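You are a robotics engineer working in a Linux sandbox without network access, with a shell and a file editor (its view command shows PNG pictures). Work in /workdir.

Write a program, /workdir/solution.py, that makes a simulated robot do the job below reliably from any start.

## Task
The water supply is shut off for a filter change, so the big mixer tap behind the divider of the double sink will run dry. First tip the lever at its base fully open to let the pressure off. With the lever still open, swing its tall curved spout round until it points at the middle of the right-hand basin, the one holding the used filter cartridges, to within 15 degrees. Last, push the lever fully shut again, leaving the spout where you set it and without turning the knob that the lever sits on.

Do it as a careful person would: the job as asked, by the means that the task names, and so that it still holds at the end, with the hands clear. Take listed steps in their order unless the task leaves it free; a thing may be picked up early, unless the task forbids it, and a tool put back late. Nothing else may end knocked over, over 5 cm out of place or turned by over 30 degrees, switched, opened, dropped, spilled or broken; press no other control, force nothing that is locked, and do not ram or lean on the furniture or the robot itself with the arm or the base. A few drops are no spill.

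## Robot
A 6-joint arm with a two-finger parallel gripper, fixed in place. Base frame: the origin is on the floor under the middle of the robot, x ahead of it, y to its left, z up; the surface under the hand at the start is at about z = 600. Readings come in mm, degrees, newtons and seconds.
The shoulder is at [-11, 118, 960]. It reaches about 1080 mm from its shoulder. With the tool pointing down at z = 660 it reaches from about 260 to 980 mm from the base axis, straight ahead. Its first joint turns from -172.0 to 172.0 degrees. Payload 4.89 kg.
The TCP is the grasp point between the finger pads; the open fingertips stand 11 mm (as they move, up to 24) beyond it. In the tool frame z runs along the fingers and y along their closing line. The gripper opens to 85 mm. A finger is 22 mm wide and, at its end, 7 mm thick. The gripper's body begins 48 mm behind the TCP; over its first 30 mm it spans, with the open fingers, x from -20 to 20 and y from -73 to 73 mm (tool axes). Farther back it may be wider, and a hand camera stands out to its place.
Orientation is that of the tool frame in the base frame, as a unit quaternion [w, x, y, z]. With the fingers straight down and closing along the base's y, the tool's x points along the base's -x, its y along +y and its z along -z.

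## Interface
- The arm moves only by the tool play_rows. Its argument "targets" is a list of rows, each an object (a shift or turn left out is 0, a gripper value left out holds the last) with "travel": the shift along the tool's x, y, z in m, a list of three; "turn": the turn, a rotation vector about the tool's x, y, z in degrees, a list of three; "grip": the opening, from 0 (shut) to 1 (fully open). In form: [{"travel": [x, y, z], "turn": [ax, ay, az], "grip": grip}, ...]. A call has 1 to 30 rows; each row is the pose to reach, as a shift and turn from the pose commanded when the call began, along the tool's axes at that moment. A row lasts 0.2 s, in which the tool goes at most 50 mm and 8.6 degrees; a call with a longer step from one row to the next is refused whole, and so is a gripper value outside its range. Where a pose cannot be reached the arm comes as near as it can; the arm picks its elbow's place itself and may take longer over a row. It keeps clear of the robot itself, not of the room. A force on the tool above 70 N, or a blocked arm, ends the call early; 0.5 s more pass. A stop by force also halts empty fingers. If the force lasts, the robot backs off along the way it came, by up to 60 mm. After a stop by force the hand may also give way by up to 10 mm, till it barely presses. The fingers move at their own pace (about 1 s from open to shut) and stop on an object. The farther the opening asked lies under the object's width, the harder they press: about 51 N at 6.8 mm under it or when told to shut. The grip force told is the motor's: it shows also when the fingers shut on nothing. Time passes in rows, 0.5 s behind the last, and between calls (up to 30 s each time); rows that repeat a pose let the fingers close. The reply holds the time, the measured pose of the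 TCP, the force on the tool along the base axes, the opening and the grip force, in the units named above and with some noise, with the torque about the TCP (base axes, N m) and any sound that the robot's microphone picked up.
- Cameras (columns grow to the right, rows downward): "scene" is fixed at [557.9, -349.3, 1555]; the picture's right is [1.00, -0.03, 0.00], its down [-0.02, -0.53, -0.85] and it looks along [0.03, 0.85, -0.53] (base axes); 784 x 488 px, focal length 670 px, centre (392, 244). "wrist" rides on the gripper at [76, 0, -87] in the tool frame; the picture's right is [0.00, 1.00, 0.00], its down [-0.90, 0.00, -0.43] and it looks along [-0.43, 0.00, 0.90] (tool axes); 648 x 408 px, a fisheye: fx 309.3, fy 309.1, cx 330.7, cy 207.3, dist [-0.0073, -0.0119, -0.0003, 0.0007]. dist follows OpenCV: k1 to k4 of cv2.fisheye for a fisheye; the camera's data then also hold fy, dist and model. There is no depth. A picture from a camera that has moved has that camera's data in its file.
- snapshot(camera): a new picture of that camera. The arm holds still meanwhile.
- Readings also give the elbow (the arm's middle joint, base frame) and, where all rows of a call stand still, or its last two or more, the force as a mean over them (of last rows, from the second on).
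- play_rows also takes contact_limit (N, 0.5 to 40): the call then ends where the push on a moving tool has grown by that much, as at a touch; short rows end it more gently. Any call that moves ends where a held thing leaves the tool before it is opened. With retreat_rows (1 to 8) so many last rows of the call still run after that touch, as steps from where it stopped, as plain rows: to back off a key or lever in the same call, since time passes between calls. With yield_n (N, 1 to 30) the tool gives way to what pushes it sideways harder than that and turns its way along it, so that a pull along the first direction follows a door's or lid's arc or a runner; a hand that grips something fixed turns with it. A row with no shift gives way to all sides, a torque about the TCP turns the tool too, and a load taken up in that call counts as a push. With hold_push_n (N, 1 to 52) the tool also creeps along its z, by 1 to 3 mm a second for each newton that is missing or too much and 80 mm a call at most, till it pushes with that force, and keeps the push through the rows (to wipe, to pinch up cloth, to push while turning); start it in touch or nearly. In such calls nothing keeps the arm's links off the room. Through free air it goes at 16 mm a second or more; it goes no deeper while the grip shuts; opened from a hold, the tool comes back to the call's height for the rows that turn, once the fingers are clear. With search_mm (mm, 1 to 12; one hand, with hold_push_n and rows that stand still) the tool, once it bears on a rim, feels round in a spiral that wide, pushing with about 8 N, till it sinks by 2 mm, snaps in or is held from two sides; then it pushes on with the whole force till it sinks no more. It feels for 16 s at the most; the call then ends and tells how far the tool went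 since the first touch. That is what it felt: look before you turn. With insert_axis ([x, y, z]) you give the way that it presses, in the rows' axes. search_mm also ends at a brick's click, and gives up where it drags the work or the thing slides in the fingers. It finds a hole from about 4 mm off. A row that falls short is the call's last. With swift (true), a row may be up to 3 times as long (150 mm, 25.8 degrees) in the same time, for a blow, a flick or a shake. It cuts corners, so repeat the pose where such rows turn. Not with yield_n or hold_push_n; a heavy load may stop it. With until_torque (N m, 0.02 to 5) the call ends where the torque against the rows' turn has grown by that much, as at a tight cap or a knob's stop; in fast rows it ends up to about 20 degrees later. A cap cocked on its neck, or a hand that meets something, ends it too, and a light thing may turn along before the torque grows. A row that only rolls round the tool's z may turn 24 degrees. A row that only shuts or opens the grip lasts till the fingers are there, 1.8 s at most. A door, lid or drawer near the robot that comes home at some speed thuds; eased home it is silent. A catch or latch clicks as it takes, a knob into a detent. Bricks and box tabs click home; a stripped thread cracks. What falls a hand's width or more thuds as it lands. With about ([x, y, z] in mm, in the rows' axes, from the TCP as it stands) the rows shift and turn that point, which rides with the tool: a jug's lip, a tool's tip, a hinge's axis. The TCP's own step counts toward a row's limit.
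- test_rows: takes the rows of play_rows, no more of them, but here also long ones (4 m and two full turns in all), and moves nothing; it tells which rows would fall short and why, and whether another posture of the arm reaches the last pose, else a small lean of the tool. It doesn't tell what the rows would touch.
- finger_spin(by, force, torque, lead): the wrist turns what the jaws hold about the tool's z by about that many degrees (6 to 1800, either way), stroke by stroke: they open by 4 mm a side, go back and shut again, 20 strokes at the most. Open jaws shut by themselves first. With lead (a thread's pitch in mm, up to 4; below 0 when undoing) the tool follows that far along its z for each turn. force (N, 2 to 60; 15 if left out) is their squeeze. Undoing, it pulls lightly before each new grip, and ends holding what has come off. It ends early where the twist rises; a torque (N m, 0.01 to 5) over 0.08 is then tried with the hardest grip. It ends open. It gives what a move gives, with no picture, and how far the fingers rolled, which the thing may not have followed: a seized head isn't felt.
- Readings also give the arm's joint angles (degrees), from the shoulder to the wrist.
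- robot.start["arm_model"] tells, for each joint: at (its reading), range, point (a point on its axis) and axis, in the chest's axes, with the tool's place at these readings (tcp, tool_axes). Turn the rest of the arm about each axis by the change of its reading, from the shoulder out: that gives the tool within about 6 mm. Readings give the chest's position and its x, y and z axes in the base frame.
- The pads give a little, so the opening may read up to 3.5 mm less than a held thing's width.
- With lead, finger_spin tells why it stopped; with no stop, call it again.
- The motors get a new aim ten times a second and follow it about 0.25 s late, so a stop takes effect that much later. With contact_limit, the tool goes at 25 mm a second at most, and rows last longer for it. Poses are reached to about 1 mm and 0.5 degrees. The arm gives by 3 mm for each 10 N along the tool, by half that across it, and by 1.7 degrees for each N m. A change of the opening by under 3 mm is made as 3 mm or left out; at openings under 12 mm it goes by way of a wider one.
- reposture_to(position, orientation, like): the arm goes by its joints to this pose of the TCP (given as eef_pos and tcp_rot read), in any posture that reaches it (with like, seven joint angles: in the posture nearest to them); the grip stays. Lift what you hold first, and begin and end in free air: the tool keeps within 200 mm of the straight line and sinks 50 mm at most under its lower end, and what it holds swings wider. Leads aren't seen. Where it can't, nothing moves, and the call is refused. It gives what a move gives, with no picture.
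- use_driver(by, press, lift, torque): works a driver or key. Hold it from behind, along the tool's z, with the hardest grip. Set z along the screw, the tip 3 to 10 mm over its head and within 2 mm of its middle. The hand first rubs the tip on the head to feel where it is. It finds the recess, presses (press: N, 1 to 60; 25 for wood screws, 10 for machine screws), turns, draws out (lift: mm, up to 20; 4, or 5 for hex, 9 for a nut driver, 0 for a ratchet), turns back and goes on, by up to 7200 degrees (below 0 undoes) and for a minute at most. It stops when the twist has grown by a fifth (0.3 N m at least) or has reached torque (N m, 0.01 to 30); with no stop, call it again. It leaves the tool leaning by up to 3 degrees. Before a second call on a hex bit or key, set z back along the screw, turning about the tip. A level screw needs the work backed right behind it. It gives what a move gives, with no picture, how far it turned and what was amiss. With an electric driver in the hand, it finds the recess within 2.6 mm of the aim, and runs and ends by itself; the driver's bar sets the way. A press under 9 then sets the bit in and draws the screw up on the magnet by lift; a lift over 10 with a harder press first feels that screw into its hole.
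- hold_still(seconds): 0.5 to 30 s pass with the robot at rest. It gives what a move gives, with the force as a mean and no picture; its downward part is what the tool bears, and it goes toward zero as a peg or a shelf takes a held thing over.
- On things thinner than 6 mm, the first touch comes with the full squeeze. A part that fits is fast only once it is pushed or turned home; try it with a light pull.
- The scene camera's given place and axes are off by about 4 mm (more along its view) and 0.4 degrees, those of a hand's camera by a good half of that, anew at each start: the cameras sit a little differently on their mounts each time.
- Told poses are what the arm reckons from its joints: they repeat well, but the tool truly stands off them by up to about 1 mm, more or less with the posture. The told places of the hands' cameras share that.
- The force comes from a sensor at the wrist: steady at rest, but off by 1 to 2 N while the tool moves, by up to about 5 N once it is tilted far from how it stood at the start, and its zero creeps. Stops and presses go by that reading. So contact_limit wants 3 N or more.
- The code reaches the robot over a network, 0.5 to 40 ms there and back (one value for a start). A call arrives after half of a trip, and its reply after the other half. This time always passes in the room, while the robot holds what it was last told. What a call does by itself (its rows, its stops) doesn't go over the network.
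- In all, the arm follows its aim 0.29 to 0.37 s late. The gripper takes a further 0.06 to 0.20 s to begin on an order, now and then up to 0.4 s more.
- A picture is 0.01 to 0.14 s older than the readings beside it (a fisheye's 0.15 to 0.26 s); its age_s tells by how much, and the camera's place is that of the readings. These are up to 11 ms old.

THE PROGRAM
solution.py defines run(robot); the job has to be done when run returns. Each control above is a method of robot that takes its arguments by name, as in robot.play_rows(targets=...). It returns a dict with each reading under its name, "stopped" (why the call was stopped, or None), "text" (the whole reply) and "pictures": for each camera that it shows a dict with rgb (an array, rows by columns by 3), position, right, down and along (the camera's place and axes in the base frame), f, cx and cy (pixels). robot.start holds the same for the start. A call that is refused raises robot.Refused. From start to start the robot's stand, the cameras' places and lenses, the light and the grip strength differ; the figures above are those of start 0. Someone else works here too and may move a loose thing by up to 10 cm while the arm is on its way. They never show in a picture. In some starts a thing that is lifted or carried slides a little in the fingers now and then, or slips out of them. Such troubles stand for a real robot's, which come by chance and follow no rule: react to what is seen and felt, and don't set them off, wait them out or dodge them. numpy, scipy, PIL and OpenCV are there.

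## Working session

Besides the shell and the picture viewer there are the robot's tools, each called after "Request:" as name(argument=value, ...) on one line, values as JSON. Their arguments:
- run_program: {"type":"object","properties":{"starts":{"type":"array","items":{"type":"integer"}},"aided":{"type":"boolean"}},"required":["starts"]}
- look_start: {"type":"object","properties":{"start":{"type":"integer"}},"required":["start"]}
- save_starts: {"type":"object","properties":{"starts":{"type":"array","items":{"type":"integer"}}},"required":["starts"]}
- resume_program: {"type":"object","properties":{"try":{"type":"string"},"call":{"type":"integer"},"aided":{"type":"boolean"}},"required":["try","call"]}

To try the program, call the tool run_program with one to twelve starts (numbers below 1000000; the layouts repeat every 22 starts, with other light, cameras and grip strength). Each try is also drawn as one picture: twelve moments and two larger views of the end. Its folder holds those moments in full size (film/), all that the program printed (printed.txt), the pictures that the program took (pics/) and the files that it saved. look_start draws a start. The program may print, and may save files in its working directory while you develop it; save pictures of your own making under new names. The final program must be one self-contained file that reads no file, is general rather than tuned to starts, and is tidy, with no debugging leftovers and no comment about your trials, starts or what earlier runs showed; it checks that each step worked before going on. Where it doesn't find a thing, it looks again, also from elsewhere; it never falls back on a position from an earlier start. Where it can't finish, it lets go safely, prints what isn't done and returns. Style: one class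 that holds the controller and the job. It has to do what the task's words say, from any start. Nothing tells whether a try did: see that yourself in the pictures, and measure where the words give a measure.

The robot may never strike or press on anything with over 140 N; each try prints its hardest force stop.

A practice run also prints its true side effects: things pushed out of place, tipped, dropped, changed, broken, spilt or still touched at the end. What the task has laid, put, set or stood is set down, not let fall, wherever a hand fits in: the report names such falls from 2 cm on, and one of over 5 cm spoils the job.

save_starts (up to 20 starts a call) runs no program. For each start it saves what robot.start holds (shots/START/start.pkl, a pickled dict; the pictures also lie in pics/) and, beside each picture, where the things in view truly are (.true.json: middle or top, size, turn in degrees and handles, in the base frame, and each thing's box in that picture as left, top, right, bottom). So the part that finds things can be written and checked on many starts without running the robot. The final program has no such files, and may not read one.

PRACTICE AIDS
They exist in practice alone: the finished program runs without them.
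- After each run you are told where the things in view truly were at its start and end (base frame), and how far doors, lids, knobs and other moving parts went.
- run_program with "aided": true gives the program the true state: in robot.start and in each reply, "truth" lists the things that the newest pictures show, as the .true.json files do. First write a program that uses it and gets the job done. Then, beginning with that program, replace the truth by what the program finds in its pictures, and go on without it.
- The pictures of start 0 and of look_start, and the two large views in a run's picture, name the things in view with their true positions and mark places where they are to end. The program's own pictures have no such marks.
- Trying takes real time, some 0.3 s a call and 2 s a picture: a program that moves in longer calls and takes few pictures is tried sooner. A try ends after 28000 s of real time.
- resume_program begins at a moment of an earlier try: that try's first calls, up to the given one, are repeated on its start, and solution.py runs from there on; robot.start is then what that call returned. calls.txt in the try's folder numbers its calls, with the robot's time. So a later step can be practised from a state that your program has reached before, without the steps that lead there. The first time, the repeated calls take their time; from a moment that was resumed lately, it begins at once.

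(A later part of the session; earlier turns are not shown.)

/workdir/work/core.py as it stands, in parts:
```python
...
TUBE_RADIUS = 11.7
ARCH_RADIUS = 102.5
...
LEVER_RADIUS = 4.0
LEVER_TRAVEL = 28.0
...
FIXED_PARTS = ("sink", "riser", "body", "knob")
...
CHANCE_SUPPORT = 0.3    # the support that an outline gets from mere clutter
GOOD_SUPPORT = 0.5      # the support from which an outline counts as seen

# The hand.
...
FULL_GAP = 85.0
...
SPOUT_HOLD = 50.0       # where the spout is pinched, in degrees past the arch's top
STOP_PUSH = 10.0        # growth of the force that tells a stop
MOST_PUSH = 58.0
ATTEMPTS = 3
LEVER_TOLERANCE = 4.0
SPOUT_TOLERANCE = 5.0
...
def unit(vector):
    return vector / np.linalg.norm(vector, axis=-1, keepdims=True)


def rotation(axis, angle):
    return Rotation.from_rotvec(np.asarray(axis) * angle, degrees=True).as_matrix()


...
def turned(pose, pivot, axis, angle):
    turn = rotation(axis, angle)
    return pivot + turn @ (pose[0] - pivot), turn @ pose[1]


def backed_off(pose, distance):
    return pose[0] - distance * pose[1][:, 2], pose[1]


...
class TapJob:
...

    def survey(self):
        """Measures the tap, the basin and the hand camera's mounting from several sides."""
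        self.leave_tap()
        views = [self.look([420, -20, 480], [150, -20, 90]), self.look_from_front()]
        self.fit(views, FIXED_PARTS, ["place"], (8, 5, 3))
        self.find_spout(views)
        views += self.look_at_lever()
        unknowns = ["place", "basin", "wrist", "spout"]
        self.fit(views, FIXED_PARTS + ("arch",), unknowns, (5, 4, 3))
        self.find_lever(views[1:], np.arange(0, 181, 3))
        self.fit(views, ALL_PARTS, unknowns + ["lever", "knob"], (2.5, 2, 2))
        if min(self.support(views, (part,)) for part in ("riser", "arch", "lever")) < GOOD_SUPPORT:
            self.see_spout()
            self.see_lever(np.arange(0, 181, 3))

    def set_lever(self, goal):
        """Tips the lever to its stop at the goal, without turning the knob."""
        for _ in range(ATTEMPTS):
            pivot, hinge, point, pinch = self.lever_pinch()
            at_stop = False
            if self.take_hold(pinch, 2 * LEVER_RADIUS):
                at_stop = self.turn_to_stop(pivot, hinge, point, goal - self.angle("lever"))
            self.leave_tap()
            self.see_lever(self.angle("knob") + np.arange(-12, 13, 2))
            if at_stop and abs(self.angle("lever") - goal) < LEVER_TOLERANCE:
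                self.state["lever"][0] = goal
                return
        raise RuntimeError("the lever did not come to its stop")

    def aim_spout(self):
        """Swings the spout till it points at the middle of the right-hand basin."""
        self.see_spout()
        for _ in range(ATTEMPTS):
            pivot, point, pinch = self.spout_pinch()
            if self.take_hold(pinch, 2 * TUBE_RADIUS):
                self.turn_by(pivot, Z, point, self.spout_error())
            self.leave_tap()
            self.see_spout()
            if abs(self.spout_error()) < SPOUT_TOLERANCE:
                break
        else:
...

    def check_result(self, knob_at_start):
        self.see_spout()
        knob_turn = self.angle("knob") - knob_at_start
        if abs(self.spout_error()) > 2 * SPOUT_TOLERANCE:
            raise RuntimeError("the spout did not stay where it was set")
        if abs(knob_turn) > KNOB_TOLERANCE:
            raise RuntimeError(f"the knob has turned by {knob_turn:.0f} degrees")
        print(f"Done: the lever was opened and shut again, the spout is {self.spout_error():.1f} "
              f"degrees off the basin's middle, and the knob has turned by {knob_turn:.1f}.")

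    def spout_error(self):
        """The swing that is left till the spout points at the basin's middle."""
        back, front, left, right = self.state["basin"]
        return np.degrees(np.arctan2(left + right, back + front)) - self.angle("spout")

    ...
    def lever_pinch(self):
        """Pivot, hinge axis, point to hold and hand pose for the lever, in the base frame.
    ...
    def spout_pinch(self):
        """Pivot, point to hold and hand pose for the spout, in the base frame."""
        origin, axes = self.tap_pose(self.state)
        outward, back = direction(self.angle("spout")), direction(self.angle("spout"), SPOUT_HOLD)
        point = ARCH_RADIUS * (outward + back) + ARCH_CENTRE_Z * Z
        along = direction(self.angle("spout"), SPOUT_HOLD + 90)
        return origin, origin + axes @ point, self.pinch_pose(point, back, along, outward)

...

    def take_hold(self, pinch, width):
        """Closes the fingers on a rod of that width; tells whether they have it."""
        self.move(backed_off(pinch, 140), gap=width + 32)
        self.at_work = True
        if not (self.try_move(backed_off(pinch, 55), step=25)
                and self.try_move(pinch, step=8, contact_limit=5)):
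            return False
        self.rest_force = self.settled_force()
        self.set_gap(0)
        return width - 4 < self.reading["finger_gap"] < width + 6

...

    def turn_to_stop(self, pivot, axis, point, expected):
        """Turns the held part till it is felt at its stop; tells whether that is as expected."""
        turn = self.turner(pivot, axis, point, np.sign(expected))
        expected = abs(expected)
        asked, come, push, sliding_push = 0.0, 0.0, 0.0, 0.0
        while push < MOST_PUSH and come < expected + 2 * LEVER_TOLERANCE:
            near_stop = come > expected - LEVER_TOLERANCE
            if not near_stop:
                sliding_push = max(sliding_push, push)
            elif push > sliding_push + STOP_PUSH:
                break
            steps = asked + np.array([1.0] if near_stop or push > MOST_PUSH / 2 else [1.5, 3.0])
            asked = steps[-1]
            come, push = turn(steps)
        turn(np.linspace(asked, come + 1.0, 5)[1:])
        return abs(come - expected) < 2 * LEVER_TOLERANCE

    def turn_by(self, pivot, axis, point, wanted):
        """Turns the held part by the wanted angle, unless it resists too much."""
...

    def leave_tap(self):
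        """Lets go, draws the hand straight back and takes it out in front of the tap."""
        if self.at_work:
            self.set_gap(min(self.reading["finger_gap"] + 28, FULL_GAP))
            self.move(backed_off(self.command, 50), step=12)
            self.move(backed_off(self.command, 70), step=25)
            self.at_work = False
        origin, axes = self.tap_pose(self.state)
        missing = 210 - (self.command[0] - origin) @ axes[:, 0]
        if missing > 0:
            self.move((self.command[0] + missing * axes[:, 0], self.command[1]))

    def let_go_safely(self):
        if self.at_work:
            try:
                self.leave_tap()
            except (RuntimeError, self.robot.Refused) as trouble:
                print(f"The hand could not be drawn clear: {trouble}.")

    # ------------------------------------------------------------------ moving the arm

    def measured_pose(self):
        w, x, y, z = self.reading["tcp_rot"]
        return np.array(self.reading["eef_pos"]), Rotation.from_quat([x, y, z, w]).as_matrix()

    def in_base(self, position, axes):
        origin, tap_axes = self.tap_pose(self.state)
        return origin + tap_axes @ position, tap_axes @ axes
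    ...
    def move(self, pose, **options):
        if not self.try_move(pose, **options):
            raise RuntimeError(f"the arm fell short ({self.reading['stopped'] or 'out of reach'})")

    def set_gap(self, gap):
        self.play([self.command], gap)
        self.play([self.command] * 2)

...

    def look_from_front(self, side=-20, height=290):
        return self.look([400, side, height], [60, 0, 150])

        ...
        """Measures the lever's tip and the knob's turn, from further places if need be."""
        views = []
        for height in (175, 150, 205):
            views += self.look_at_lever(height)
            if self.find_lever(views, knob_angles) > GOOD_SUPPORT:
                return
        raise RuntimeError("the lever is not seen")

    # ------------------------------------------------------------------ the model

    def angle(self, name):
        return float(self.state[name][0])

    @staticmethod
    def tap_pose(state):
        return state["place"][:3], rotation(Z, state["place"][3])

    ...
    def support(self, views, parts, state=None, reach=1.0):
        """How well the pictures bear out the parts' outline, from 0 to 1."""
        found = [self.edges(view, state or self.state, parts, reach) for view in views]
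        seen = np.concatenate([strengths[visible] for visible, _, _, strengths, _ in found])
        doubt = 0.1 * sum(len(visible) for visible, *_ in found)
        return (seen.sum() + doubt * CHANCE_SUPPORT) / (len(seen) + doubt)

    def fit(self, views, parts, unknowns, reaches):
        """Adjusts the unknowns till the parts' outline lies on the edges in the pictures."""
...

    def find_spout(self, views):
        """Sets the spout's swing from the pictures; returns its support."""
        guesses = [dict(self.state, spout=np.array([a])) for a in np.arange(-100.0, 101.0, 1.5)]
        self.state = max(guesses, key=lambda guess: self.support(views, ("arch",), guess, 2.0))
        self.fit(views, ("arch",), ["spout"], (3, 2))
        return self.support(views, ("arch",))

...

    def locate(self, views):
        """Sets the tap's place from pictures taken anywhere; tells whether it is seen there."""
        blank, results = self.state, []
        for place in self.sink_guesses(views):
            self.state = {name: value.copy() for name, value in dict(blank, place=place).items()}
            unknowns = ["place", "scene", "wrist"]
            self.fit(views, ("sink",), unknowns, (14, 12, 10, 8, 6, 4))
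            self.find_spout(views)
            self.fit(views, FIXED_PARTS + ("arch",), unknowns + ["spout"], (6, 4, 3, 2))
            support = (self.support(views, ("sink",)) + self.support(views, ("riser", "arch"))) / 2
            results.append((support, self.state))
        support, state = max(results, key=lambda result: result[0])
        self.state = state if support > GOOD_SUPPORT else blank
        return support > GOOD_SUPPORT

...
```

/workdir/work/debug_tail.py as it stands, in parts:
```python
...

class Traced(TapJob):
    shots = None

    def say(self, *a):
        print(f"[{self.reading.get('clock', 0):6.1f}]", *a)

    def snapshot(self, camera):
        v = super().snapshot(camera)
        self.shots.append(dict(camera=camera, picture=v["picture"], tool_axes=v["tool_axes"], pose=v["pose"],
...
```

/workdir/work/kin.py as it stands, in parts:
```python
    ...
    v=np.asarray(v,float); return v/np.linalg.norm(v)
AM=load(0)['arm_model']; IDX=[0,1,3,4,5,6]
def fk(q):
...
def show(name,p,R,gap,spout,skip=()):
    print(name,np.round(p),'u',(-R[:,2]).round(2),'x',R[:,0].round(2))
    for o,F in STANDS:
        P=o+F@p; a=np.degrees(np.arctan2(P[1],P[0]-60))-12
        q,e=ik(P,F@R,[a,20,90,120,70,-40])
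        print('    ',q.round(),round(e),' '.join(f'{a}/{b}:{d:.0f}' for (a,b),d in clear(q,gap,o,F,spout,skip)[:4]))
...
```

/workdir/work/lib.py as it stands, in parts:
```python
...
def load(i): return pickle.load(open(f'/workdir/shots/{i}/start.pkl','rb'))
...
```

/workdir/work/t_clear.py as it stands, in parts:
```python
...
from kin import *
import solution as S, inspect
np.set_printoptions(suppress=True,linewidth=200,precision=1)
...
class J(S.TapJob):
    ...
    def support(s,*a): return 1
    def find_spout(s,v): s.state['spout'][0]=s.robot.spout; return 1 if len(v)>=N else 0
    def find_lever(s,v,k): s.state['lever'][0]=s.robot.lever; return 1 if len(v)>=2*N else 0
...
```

View /workdir/work/v.png

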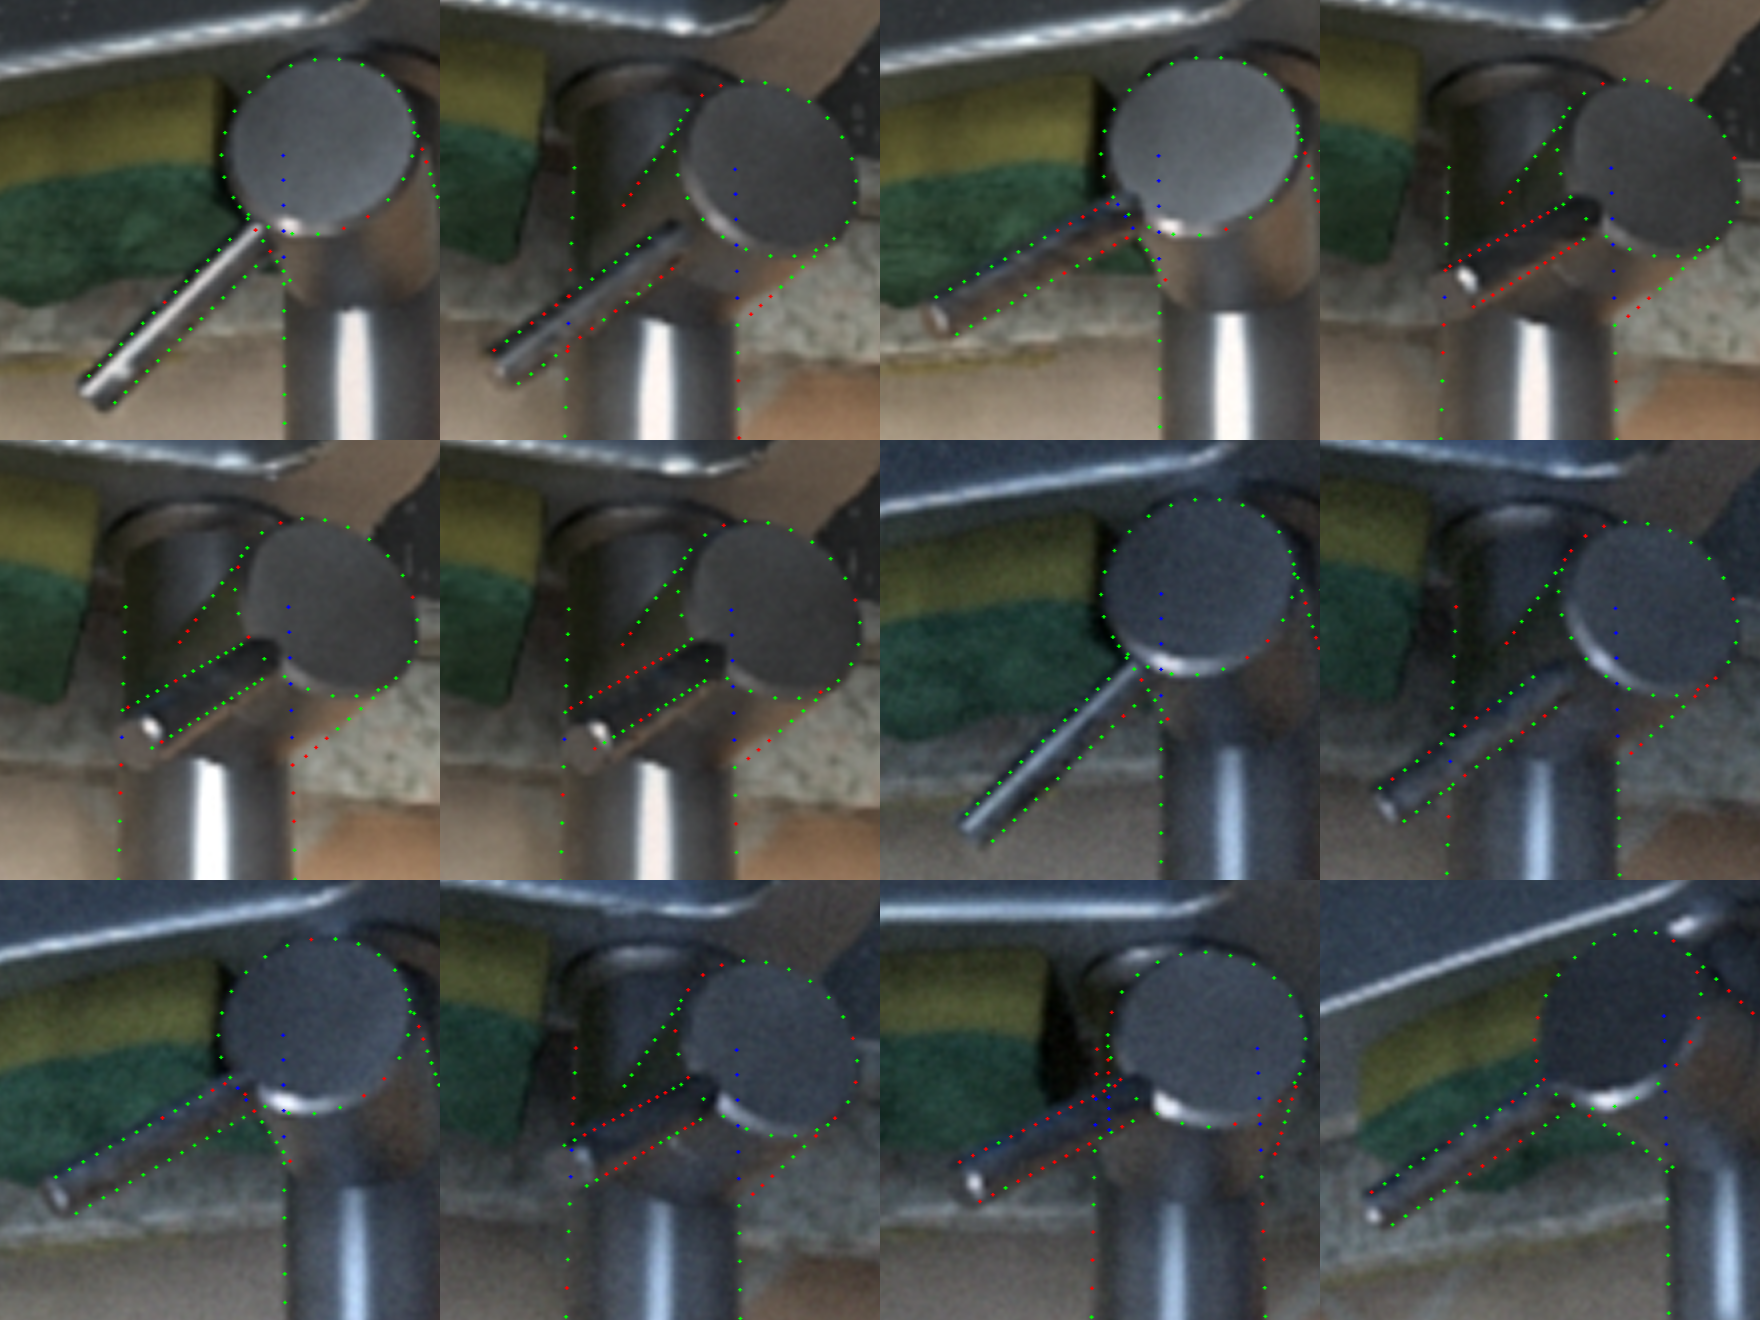

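```bash
cd /workdir/work; cat > t_views.py <<'EOF'
from kin import *
import core as S
def look(eye,target):
    along=S.unit(np.subtract(target,eye)); right=S.unit(np.cross(S.Z,along))
    axes=np.stack([np.cross(right,along),right,along],1)@S.rotation(S.Y,S.CAMERA_TILT)
    return eye-axes@S.CAMERA_AT+[0,0,790.4],axes
for eye,t,sp in [([310,-50,115],[60,10,20],-42),([310,-30,110],[60,10,20],-42),([350,-110,120],[60,10,10],-42),([310,-50,115],[60,10,20],36),([350,-110,120],[60,10,10],36),([280,-120,115],[60,10,20],36),
   ([370,-50,540],[60,0,320],-42),([370,-50,540],[60,0,320],36),([400,-120,480],[60,0,300],-42),([400,-50,450],[60,0,270],36)]:
    p,R=look(np.array(eye,float),t); show(f'{eye} {sp}',p,R,85,sp)
EOF
python3 t_views.py
```

```text
[310, -50, 115] -42 [198. -23. 896.] u [ 0.68 -0.16  0.72] x [ 0.7  -0.17 -0.7 ]
     [  3.  25. 126. 191.  70. -21.] 0 finger/counter:82 cam/counter:85 cam/spout:101 link/spout:102
     [  3.  19. 136. 196.  71. -21.] 0 finger/counter:82 cam/counter:85 cam/spout:101 link/spout:102
     [-95.  28. 119. 185.  66. -28.] 0 fore/mast:74 finger/counter:82 cam/counter:85 cam/spout:101
[310, -30, 110] -42 [196. -12. 893.] u [ 0.7  -0.11  0.71] x [ 0.7  -0.11 -0.71]
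     [  0.  26. 124. 190.  66. -27.] 0 finger/counter:78 cam/counter:80 cam/cart:94 link/cart:95
     [  0.  20. 135. 195.  66. -27.] 0 finger/counter:78 cam/counter:80 cam/cart:94 link/cart:95
     [-97.  29. 117. 183.  61. -33.] 0 fore/mast:68 finger/counter:78 cam/counter:80 cam/cart:94
[350, -110, 120] -42 [243. -66. 903.] u [ 0.66 -0.27  0.7 ] x [ 0.65 -0.27 -0.71]
     [  6.  20. 135. 199.  79. -11.] 0 finger/counter:89 cam/counter:90 cam/spout:102 link/counter:109
     [  8.  15. 145. 204.  80. -10.] 0 finger/counter:89 cam/counter:90 cam/spout:102 link/counter:109
     [-93.  22. 130. 195.  72. -18.] 0 fore/mast:79 finger/counter:89 cam/counter:90 cam/spout:102
[310, -50, 115] 36 [198. -23. 896.] u [ 0.68 -0.16  0.72] x [ 0.7  -0.17 -0.7 ]
     [  3.  25. 126. 191.  70. -21.] 0 finger/counter:82 cam/counter:85 link/counter:102 link/cart:105
     [  3.  19. 136. 196.  71. -21.] 0 finger/counter:82 cam/counter:85 link/counter:102 link/cart:105
     [-95.  28. 119. 185.  66. -28.] 0 fore/mast:74 finger/counter:82 cam/counter:85 link/counter:102
[350, -110, 120] 36 [243. -66. 903.] u [ 0.66 -0.27  0.7 ] x [ 0.65 -0.27 -0.71]
     [  6.  20. 135. 199.  79. -11.] 0 finger/counter:89 cam/counter:90 link/counter:109 link/cart:115
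     [  8.  15. 145. 204.  80. -10.] 0 finger/counter:89 cam/counter:90 link/counter:109 link/cart:115
     [-93.  22. 130. 195.  72. -18.] 0 fore/mast:79 finger/counter:89 cam/counter:90 link/counter:109
[280, -120, 115] 36 [181. -61. 896.] u [ 0.6  -0.35  0.72] x [ 0.62 -0.36 -0.7 ]
     [ 14.  26. 124. 195.  90.  -0.] 0 finger/counter:82 cam/counter:85 link/counter:102 finger/body:112
     [ 17.  21. 134. 199.  92.   2.] 0 finger/counter:82 cam/counter:85 link/counter:102 finger/body:112
     [-85.  29. 120. 192.  84.  -6.] 0 finger/counter:82 cam/counter:85 link/counter:102 fore/mast:109
[370, -50, 540] -42 [ 262.  -33. 1292.] u [ 0.49 -0.08  0.87] x [ 0.86 -0.14 -0.49]
     [  0.  -5.  84. 103.  73. -32.] 0 fore/mast:139 finger/spout:176 link/cupb:189 finger/cupb:206
     [  0. -15.  91. 102.  73. -32.] 0 fore/mast:112 finger/spout:176 link/cupb:189 finger/cupb:206
     [-97.   1.  77. 101.  70. -39.] 0 fore/mast:65 w1/mast:161 finger/spout:176 link/cupb:189
[370, -50, 540] 36 [ 262.  -33. 1292.] u [ 0.49 -0.08  0.87] x [ 0.86 -0.14 -0.49]
     [  0.  -5.  84. 103.  73. -32.] 0 fore/mast:139 link/cupb:189 finger/spout:192 finger/cupb:206
     [  0. -15.  91. 102.  73. -32.] 0 fore/mast:112 link/cupb:189 finger/spout:192 finger/cupb:206
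     [-97.   1.  77. 101.  70. -39.] 0 fore/mast:65 w1/mast:161 link/cupb:189 finger/spout:192
[400, -120, 480] -42 [ 293.  -82. 1249.] u [ 0.58 -0.21  0.79] x [ 0.74 -0.26 -0.62]
     [  3. -17. 105. 124.  76. -18.] 0 fore/mast:102 finger/spout:162 link/cupb:174 link/spout:192
     [  4. -26. 111. 120.  77. -17.] 0 fore/mast:96 finger/spout:162 link/cupb:174 link/spout:192
     [-96. -12. 100. 123.  71. -26.] 0 fore/mast:69 w1/mast:98 finger/spout:162 link/cupb:174
[400, -50, 450] 36 [ 288.  -34. 1217.] u [ 0.59 -0.09  0.8 ] x [ 0.79 -0.12 -0.6 ]
     [ -5. -12. 104. 121.  66. -35.] 0 fore/mast:124 finger/spout:170 link/spout:194 link/cupb:224
     [ -6. -23. 111. 117.  66. -36.] 0 fore/mast:122 finger/spout:170 link/spout:194 link/cupb:224
     [-102.   -6.   98.  119.   63.  -42.] 0 fore/mast:48 w1/mast:108 finger/spout:170 link/spout:194
```

```bash
cd /workdir/work; python3 - <<'EOF'
from lib import *
print(load(0)['arm_model']['range'])
s=open('core.py').read()
def rep(a,b):
    global s
    assert s.count(a)==1,(s.count(a),a)
    s=s.replace(a,b)
a=s.index("    def survey(self):"); b=s.index("    def check_result(")
s=s[:a]+'''    def survey(self):
        """Measures the tap, the basin and the hand camera's mounting from several sides."""
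        self.leave_tap()
        views = [self.look(*SINK_VIEW), self.look(*SPOUT_VIEWS[0])]
        self.fit(views, FIXED_PARTS, ["place"], (8, 5, 3))
        self.find_spout(views)
        close_views = [self.look(*place) for place in LEVER_VIEWS[:2]]
        self.fit(views + close_views, FIXED_PARTS + ("arch",),
                 ["place", "basin", "wrist", "spout"], (5, 4, 3, 2, 2))
        if min(self.support(views + close_views, (part,)) for part in FIXED_PARTS) < FAIR_SUPPORT:
            raise RuntimeError("the tap does not look as expected from close by")
        self.see("knob", np.arange(0.0, 181.0), LEVER_VIEWS, close_views)

    def set_lever(self, goal):
        """Tips the lever to its stop at the goal, without turning the knob."""
        for _ in range(ATTEMPTS):
            pivot, hinge, point, pinch = self.lever_pinch()
            at_stop = False
            if self.take_hold(pinch, 2 * LEVER_RADIUS):
                at_stop = self.turn_to_stop(pivot, hinge, point, goal - self.angle("lever"))
            self.leave_tap()
            if self.lever_is_at(goal) and at_stop:
                return
        raise RuntimeError("the lever did not come to its stop")

    def lever_is_at(self, goal):
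        self.see("lever", np.arange(-3.0, LEVER_TRAVEL + 4), LEVER_VIEWS)
        if abs(self.angle("lever") - goal) > 2 * LEVER_TOLERANCE:
            return False
        self.state["lever"][0] = goal
        return True

    def aim_spout(self):
        """Swings the spout till it points at the middle of the right-hand basin."""
        self.see_spout()
        for _ in range(ATTEMPTS):
            pivot, point, pinch = self.spout_pinch()
            if self.take_hold(pinch, 2 * TUBE_RADIUS):
                self.turn_by(pivot, Z, point, self.spout_error())
            self.leave_tap()
            self.see_spout()
            if abs(self.spout_error()) < SPOUT_TOLERANCE:
                break
        else:
            raise RuntimeError("the spout does not point at the basin")
        if not self.lever_is_at(LEVER_TRAVEL):
            raise RuntimeError("the lever did not stay open")

'''+s[b:]
rep('''    def check_result(self, knob_at_start):
        self.see_spout()
''','''    def check_result(self, knob_at_start):
        self.see("knob", np.arange(0.0, 181.0), LEVER_VIEWS)
        self.see_spout()
''')
a=s.index("    def look_from_front("); b=s.index("    # ------------------------------------------------------------------ the model")
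s=s[:a]+'''    def see(self, name, angles, places, views=()):
        """Measures one of the angles, from further places if it is not seen clearly."""
        views = list(views)
        while True:
            if len(views) >= (1 if name == "spout" else 2) and self.find(name, angles, views) > GOOD_SUPPORT:
                return
            if len(views) == len(places):
                raise RuntimeError(f"the {name} is not seen clearly")
            views.append(self.look(*places[len(views)]))

    def see_spout(self):
        self.see("spout", np.arange(-100.0, 101.0, 1.5), SPOUT_VIEWS)

'''+s[b:]
a=s.index("    def find_spout("); b=s.index("    def locate(")
s=s[:a]+'''    def find(self, name, angles, views):
        """Sets the named angle to the one that suits the pictures best; returns its support."""
        parts = ("arch",) if name == "spout" else ("lever",)
        guesses = [dict(self.state, **{name: np.array([angle])}) for angle in angles]
        self.state = max(guesses, key=lambda guess: self.support(views, parts, guess, 1.5))
        self.fit(views, parts, [name], (2, 1.5))
        return self.support(views, parts)

    def find_spout(self, views):
        return self.find("spout", np.arange(-100.0, 101.0, 1.5), views)

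'''+s[b:]
rep('''GOOD_SUPPORT = 0.5      # the support from which an outline counts as seen
''','''FAIR_SUPPORT = 0.4
GOOD_SUPPORT = 0.5      # the support from which an outline counts as seen

# Where the hand's camera looks from, and at what. The low views show the lever against the wall.
SINK_VIEW = ([420, -20, 480], [150, -20, 90])
SPOUT_VIEWS = [([370, -50, 540], [60, 0, 320]), ([400, -120, 480], [60, 0, 300]),
               ([400, -40, 440], [60, 0, 270])]
LEVER_VIEWS = [([300, -40, 100], [60, 10, 15]), ([330, -130, 100], [60, 10, 5]),
               ([300, -15, 85], [60, 10, 5]), ([300, -80, 130], [60, 10, 40])]
''')
rep("self.move(backed_off(self.command, 70), step=25)","self.move(backed_off(self.command, 35), step=25)")
rep("STOP_PUSH = 10.0 ","STOP_PUSH = 8.0  ")
open('core.py','w').write(s)

t=open('t_clear.py').read()
a=t.index("    def find_spout(s,v)"); b=t.index("    def turn_to_stop")
t=t[:a]+'''    def find(s,name,a,v):
        s.state[name][0]=dict(spout=s.robot.spout,lever=s.robot.lever,knob=42)[name]; return 1 if len(v)>=min(N,3 if name=='spout' else 4) else 0
'''+t[b:]
t=t.replace("import solution as S, inspect","import core as S, inspect")
open('t_clear.py','w').write(t)
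EOF
python3 t_clear.py 1 4 > c0.txt & python3 t_clear.py 2 4 > c2.txt; wait; grep -v turn_by c0.txt | awk '!s[substr($0,index($0,"]"))]++'; echo; grep -v turn_by c2.txt | grep -E 'mast:[1-4]?[0-9]( |$)'
```

```text
[[-170.0, 170.0], [-95.0, 112.0], [0.0, 0.0], [2.0, 164.0], [-66.0, 273.0], [-170.0, 170.0], [-175.0, 175.0]]
['look', 'survey', 'run'] [331. -20. 407.] [ -2. -13.  96.  89.  83. -47.] 0 fore/mast:118 finger/spout:190 link/spout:200 cam/spout:214
['look', 'survey', 'run'] [262. -33. 502.] [  0. -15.  91. 102.  73. -32.] 0 fore/mast:112 finger/spout:174 link/cupb:189 link/spout:197
['look', 'survey', 'run'] [187. -16.  94.] [  3.  23. 135. 199.  69. -23.] 0 link/spout:59 finger/spout:67 finger/counter:69 cam/counter:70
['look', 'survey', 'run'] [227. -77.  97.] [ 14.  21. 143. 212.  87.  -3.] 0 cam/counter:69 finger/counter:70 link/counter:90 cam/spout:91
['look', 'see', 'survey'] [185.  -3.  80.] [ -1.  26. 134. 198.  62. -30.] 0 cam/counter:54 finger/counter:56 cam/cart:72 link/counter:75
['look', 'see', 'survey'] [192. -40. 123.] [  9.  18. 136. 198.  79. -11.] 0 cam/counter:69 finger/counter:70 link/spout:76 cam/spout:78
['take_hold', 'set_lever', 'run'] [127.  60. 226.] [ -0.  16.  98. 128.  65.  21.] 0 link/spout:69 grip/spout:83 cam/spout:86 w3/spout:91
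['take_hold', 'set_lever', 'run'] [ 89.  48. 151.] [  3.  25.  99. 139.  66.  25.] 0 finger/spout:56 link/spout:58 finger/body:61 cam/thin:85
['take_hold', 'set_lever', 'run'] [ 64.  40. 102.] [  5.  31.  98. 145.  67.  27.] 0 finger/body:21 finger/spout:30 link/spout:32 link/body:36
['leave_tap', 'set_lever', 'run'] [133.  27. 128.] [  1.  25. 124. 191.  64.  52.] 0 finger/body:35 finger/counter:59 finger/spout:64 link/body:65
['leave_tap', 'set_lever', 'run'] [159.  23. 151.] [ -1.  19. 128. 188.  63.  51.] 0 cam/spout:76 finger/body:84 finger/counter:97 finger/spout:104
['leave_tap', 'set_lever', 'run'] [210.  23. 151.] [ -6.  14. 135. 188.  59.  46.] 0 cam/spout:98 link/cart:99 finger/counter:109 finger/body:117
['look', 'see', 'lever_is_at'] [187. -16.  94.] [  3.  23. 135. 199.  69. -23.] 0 finger/counter:69 cam/counter:70 link/cart:82 link/counter:89
['look', 'see', 'see_spout'] [262. -33. 502.] [  0. -15.  91. 102.  73. -32.] 0 link/spout:44 finger/spout:54 cam/spout:80 grip/spout:80
['look', 'see', 'see_spout'] [293. -82. 459.] [  4. -26. 111. 120.  77. -17.] 0 fore/mast:96 finger/spout:162 link/cupb:174 link/spout:192
['look', 'see', 'see_spout'] [287. -27. 419.] [ -8. -23. 113. 119.  64. -39.] 0 fore/mast:113 finger/spout:150 link/spout:175 link/cupb:203
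['take_hold', 'aim_spout', 'run'] [ 214. -194.  427.] [ 40. -11. 112. 144. 118.  26.] 0 fore/mast:51 cam/cupb:74 grip/cupb:90 link/cupb:93
['take_hold', 'aim_spout', 'run'] [ 165. -150.  372.] [ 35.  -3. 114. 156. 114.  22.] 0 finger/spout:36 link/spout:71 cam/cupb:74 w3/cupb:85
['take_hold', 'aim_spout', 'run'] [ 134. -122.  337.] [ 32.   3. 113. 162. 112.  20.] 0 finger/spout:14 link/spout:29 grip/spout:33 cam/spout:65
['leave_tap', 'aim_spout', 'run'] [177. 129. 369.] [ -16.   14.   82.   88.   40. -101.] 0 finger/spout:13 link/spout:33 grip/spout:43 cam/spout:75
['leave_tap', 'aim_spout', 'run'] [199. 145. 392.] [ -18.   14.   79.   81.   41. -104.] 0 finger/spout:46 link/spout:81 grip/spout:100 cam/spout:131
['leave_tap', 'aim_spout', 'run'] [210. 145. 392.] [ -19.   13.   79.   80.   41. -106.] 0 finger/spout:66 link/spout:102 grip/spout:125 finger/thin:148
['look', 'see', 'see_spout'] [262. -33. 502.] [  0. -15.  91. 102.  73. -32.] 0 finger/spout:75 link/spout:111 fore/mast:112 grip/spout:130
['look', 'see', 'see_spout'] [293. -82. 459.] [  4. -26. 111. 120.  77. -17.] 0 fore/mast:96 link/cupb:174 finger/cupb:194 finger/spout:203
['look', 'see', 'see_spout'] [287. -27. 419.] [ -8. -23. 113. 119.  64. -39.] 0 fore/mast:113 finger/spout:163 link/spout:187 link/cupb:203
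['look', 'see', 'lever_is_at'] [187. -16.  94.] [  3.  23. 135. 199.  69. -23.] 0 finger/counter:69 cam/counter:70 link/counter:89 link/spout:95
['look', 'see', 'lever_is_at'] [227. -77.  97.] [ 14.  21. 143. 212.  87.  -3.] 0 cam/counter:69 finger/counter:70 link/counter:90 grip/counter:104
['look', 'see', 'lever_is_at'] [192. -40. 123.] [  9.  18. 136. 198.  79. -11.] 0 cam/counter:69 finger/counter:70 link/counter:90 link/cart:96
['take_hold', 'set_lever', 'run'] [174. -23. 196.] [ 13.  10. 128. 182.  91.  65.] 0 finger/counter:99 cam/counter:106 finger/body:112 cam/spout:117
['take_hold', 'set_lever', 'run'] [124.   9. 135.] [ 13.  24. 121. 190.  91.  65.] 0 finger/body:65 cam/spout:73 finger/spout:79 link/spout:87
['take_hold', 'set_lever', 'run'] [92. 30. 96.] [ 13.  32. 116. 192.  91.  65.] 0 finger/body:28 link/body:50 finger/spout:53 finger/counter:54
['leave_tap', 'set_lever', 'run'] [ 81.  28. 147.] [ 12.  24. 103. 153.  86.  39.] 0 finger/body:20 link/spout:24 finger/spout:30 link/body:32
['leave_tap', 'set_lever', 'run'] [ 95.  22. 179.] [ 12.  20. 104. 150.  86.  39.] 0 cam/spout:37 link/spout:44 finger/spout:48 w3/spout:51
['leave_tap', 'set_lever', 'run'] [210.  22. 179.] [  4.   6. 121. 153.  82.  32.] 0 cam/spout:33 grip/spout:61 w3/spout:65 link/spout:71
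['look', 'see', 'lever_is_at'] [187. -16.  94.] [  3.  23. 135. 199.  69. -23.] 0 cam/spout:65 finger/counter:69 cam/counter:70 link/counter:89
['look', 'see', 'check_result'] [187. -16.  94.] [  3.  23. 135. 199.  69. -23.] 0 finger/counter:69 cam/counter:70 link/counter:89 link/cart:98
['look', 'see', 'see_spout'] [262. -33. 502.] [  0. -15.  91. 102.  73. -32.] 0 finger/spout:106 fore/mast:107 link/spout:109 finger/counter:137
Done: the lever was opened and shut again, the spout is 0.0 degrees off the basin's middle, and the knob has turned by 0.0.

['look', 'see', 'see_spout'] [287. -27. 419.] [-103.   -5.   99.  120.   61.  -45.] 0 fore/mast:44 w1/mast:98 finger/spout:150 link/spout:175
['leave_tap', 'aim_spout', 'run'] [177. 129. 369.] [-108.   35.   52.   76.   41. -103.] 0 finger/spout:13 link/spout:33 fore/mast:35 grip/spout:43
['leave_tap', 'aim_spout', 'run'] [199. 145. 392.] [-110.   35.   47.   70.   41. -106.] 0 fore/mast:28 finger/spout:46 link/spout:81 grip/spout:100
['leave_tap', 'aim_spout', 'run'] [210. 145. 392.] [-110.   34.   48.   69.   41. -108.] 0 fore/mast:23 finger/spout:66 link/spout:102 grip/spout:125
['look', 'see', 'see_spout'] [262. -33. 502.] [-97.   1.  77. 101.  70. -39.] 0 fore/mast:21 finger/spout:75 link/spout:111 grip/spout:130
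['look', 'see', 'see_spout'] [287. -27. 419.] [-103.   -5.   99.  120.   61.  -45.] 0 fore/mast:44 w1/mast:98 finger/spout:163 link/spout:187
['look', 'see', 'lever_is_at'] [187. -16.  94.] [-95.  31. 117. 187.  64. -29.] 0 fore/mast:49 finger/counter:69 cam/counter:70 link/counter:89
['look', 'see', 'see_spout'] [287. -27. 419.] [-103.   -5.   99.  120.   61.  -45.] 0 fore/mast:44 w1/mast:98 finger/spout:163 link/spout:187
```

```bash
cd /workdir/work; python3 - <<'EOF'
s=open('core.py').read()
def rep(a,b):
    global s
    assert s.count(a)==1,(s.count(a),a)
    s=s.replace(a,b)
rep('''                self.turn_by(pivot, Z, point, self.spout_error())
            self.leave_tap()
''','''                self.turn_by(pivot, Z, point, self.spout_error())
            self.let_go()
            self.swing_to_front()
''')
rep('''            self.leave_tap()
            if self.lever_is_at''','''            self.let_go()
            self.back_to_front()
            if self.lever_is_at''')
rep('''        self.leave_tap()
        views = [self.look(*SINK''','''        self.back_to_front()
        views = [self.look(*SINK''')
a=s.index("    def leave_tap("); b=s.index("    # ------------------------------------------------------------------ moving the arm")
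s=s[:a]+'''    def let_go(self):
        """Opens the fingers and draws the hand straight back."""
        self.set_gap(min(self.reading["finger_gap"] + 28, FULL_GAP))
        self.move(backed_off(self.command, 80), step=14)
        self.at_work = False

    def let_go_safely(self):
        try:
            if self.at_work:
                self.let_go()
        except (RuntimeError, self.robot.Refused) as trouble:
            print(f"The hand could not be drawn clear: {trouble}.")

    def back_to_front(self):
        """Takes the hand straight out, till it is in front of the spout's sweep."""
        origin, axes = self.tap_pose(self.state)
        missing = 2 * ARCH_RADIUS - (self.command[0] - origin) @ axes[:, 0]
        if missing > 0:
            self.move((self.command[0] + missing * axes[:, 0], self.command[1]))

    def swing_to_front(self):
        """Takes the hand round the spout's axis, till it is in front of the tap."""
        origin, axes = self.tap_pose(self.state)
        front, right, _ = axes.T @ (self.command[0] - origin)
        for _ in range(2):
            self.move(turned(self.command, origin, Z, -np.degrees(np.arctan2(right, front)) / 2))

'''+s[b:]
open('core.py','w').write(s)
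t=open('debug_tail.py').read()
a=t.index("    def find_spout("); b=t.index("    def take_hold")
t=t[:a]+'''    def find(self, name, angles, views):
        s = super().find(name, angles, views)
        if self.shots:
            self.say(name, self.state[name], round(s, 2), len(views))
        return s

    def see(self, name, angles, places, views=()):
        if EXTRA:
            views = list(views)
            views += [self.look(*p) for p in places[len(views):]]
            for n in range(1, len(views)):
                keep = self.state
                self.find(name, angles, views[:n])
                self.state = keep
        super().see(name, angles, places, views)

'''+t[b:]
t=t.replace("class Traced","EXTRA = True\n\n\nclass Traced")
open('debug_tail.py','w').write(t)
EOF
python3 t_clear.py 2 1 | grep -E -A1 'swing|let_go|mast:[1-4]?[0-9]( |$)'; cat core.py debug_tail.py > ../solution.py
```

```text
['let_go', 'set_lever', 'run'] [155.  24. 148.] [-97.  30. 108. 177.  59.  46.] 0 finger/body:37 finger/counter:61 finger/spout:66 link/body:67
['back_to_front', 'set_lever', 'run'] [205.  24. 148.] [-101.   26.  115.  178.   56.   42.] 0 fore/mast:53 cam/spout:96 link/cart:98 finger/counter:106
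--
['turn', 'turn_by', 'aim_spout'] [170.  61. 337.] [-104.   21.   83.  117.   41.  -73.] 0 finger/spout:-0 link/spout:14 grip/spout:33 fore/mast:41
['turn', 'turn_by', 'aim_spout'] [149. 103. 337.] [-105.   34.   59.   88.   40.  -97.] 0 finger/spout:-0 link/spout:14 grip/spout:33 fore/mast:39
['turn', 'turn_by', 'aim_spout'] [146. 107. 337.] [-105.   35.   57.   85.   40.  -99.] 0 finger/spout:-0 link/spout:14 grip/spout:33 fore/mast:45
['let_go', 'aim_spout', 'run'] [196. 143. 388.] [-109.   35.   48.   71.   41. -106.] 0 finger/spout:13 fore/mast:29 link/spout:36 grip/spout:46
['swing_to_front', 'aim_spout', 'run'] [230.  75. 388.] [-110.   15.   83.  106.   41.  -79.] 0 fore/mast:21 finger/spout:50 link/spout:86 grip/spout:113
['swing_to_front', 'aim_spout', 'run'] [242.   0. 388.] [-105.    2.  103.  136.   48.  -48.] 0 fore/mast:26 finger/spout:71 link/spout:98 w1/mast:137
['look', 'see', 'see_spout'] [262. -33. 502.] [-97.   1.  77. 101.  70. -39.] 0 fore/mast:45 finger/spout:120 w1/mast:139 link/spout:146
['look', 'see', 'lever_is_at'] [187. -16.  94.] [-95.  31. 117. 187.  64. -29.] 0 fore/mast:66 finger/counter:69 cam/counter:70 link/spout:88
--
['let_go', 'set_lever', 'run'] [ 93.  23. 174.] [-86.  32.  85. 143.  82.  32.] 0 finger/body:22 link/spout:25 finger/spout:31 link/body:35
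['back_to_front', 'set_lever', 'run'] [205.  23. 174.] [-93.  21. 103. 148.  79.  25.] 0 cam/spout:32 grip/spout:60 w3/spout:64 link/spout:70
```

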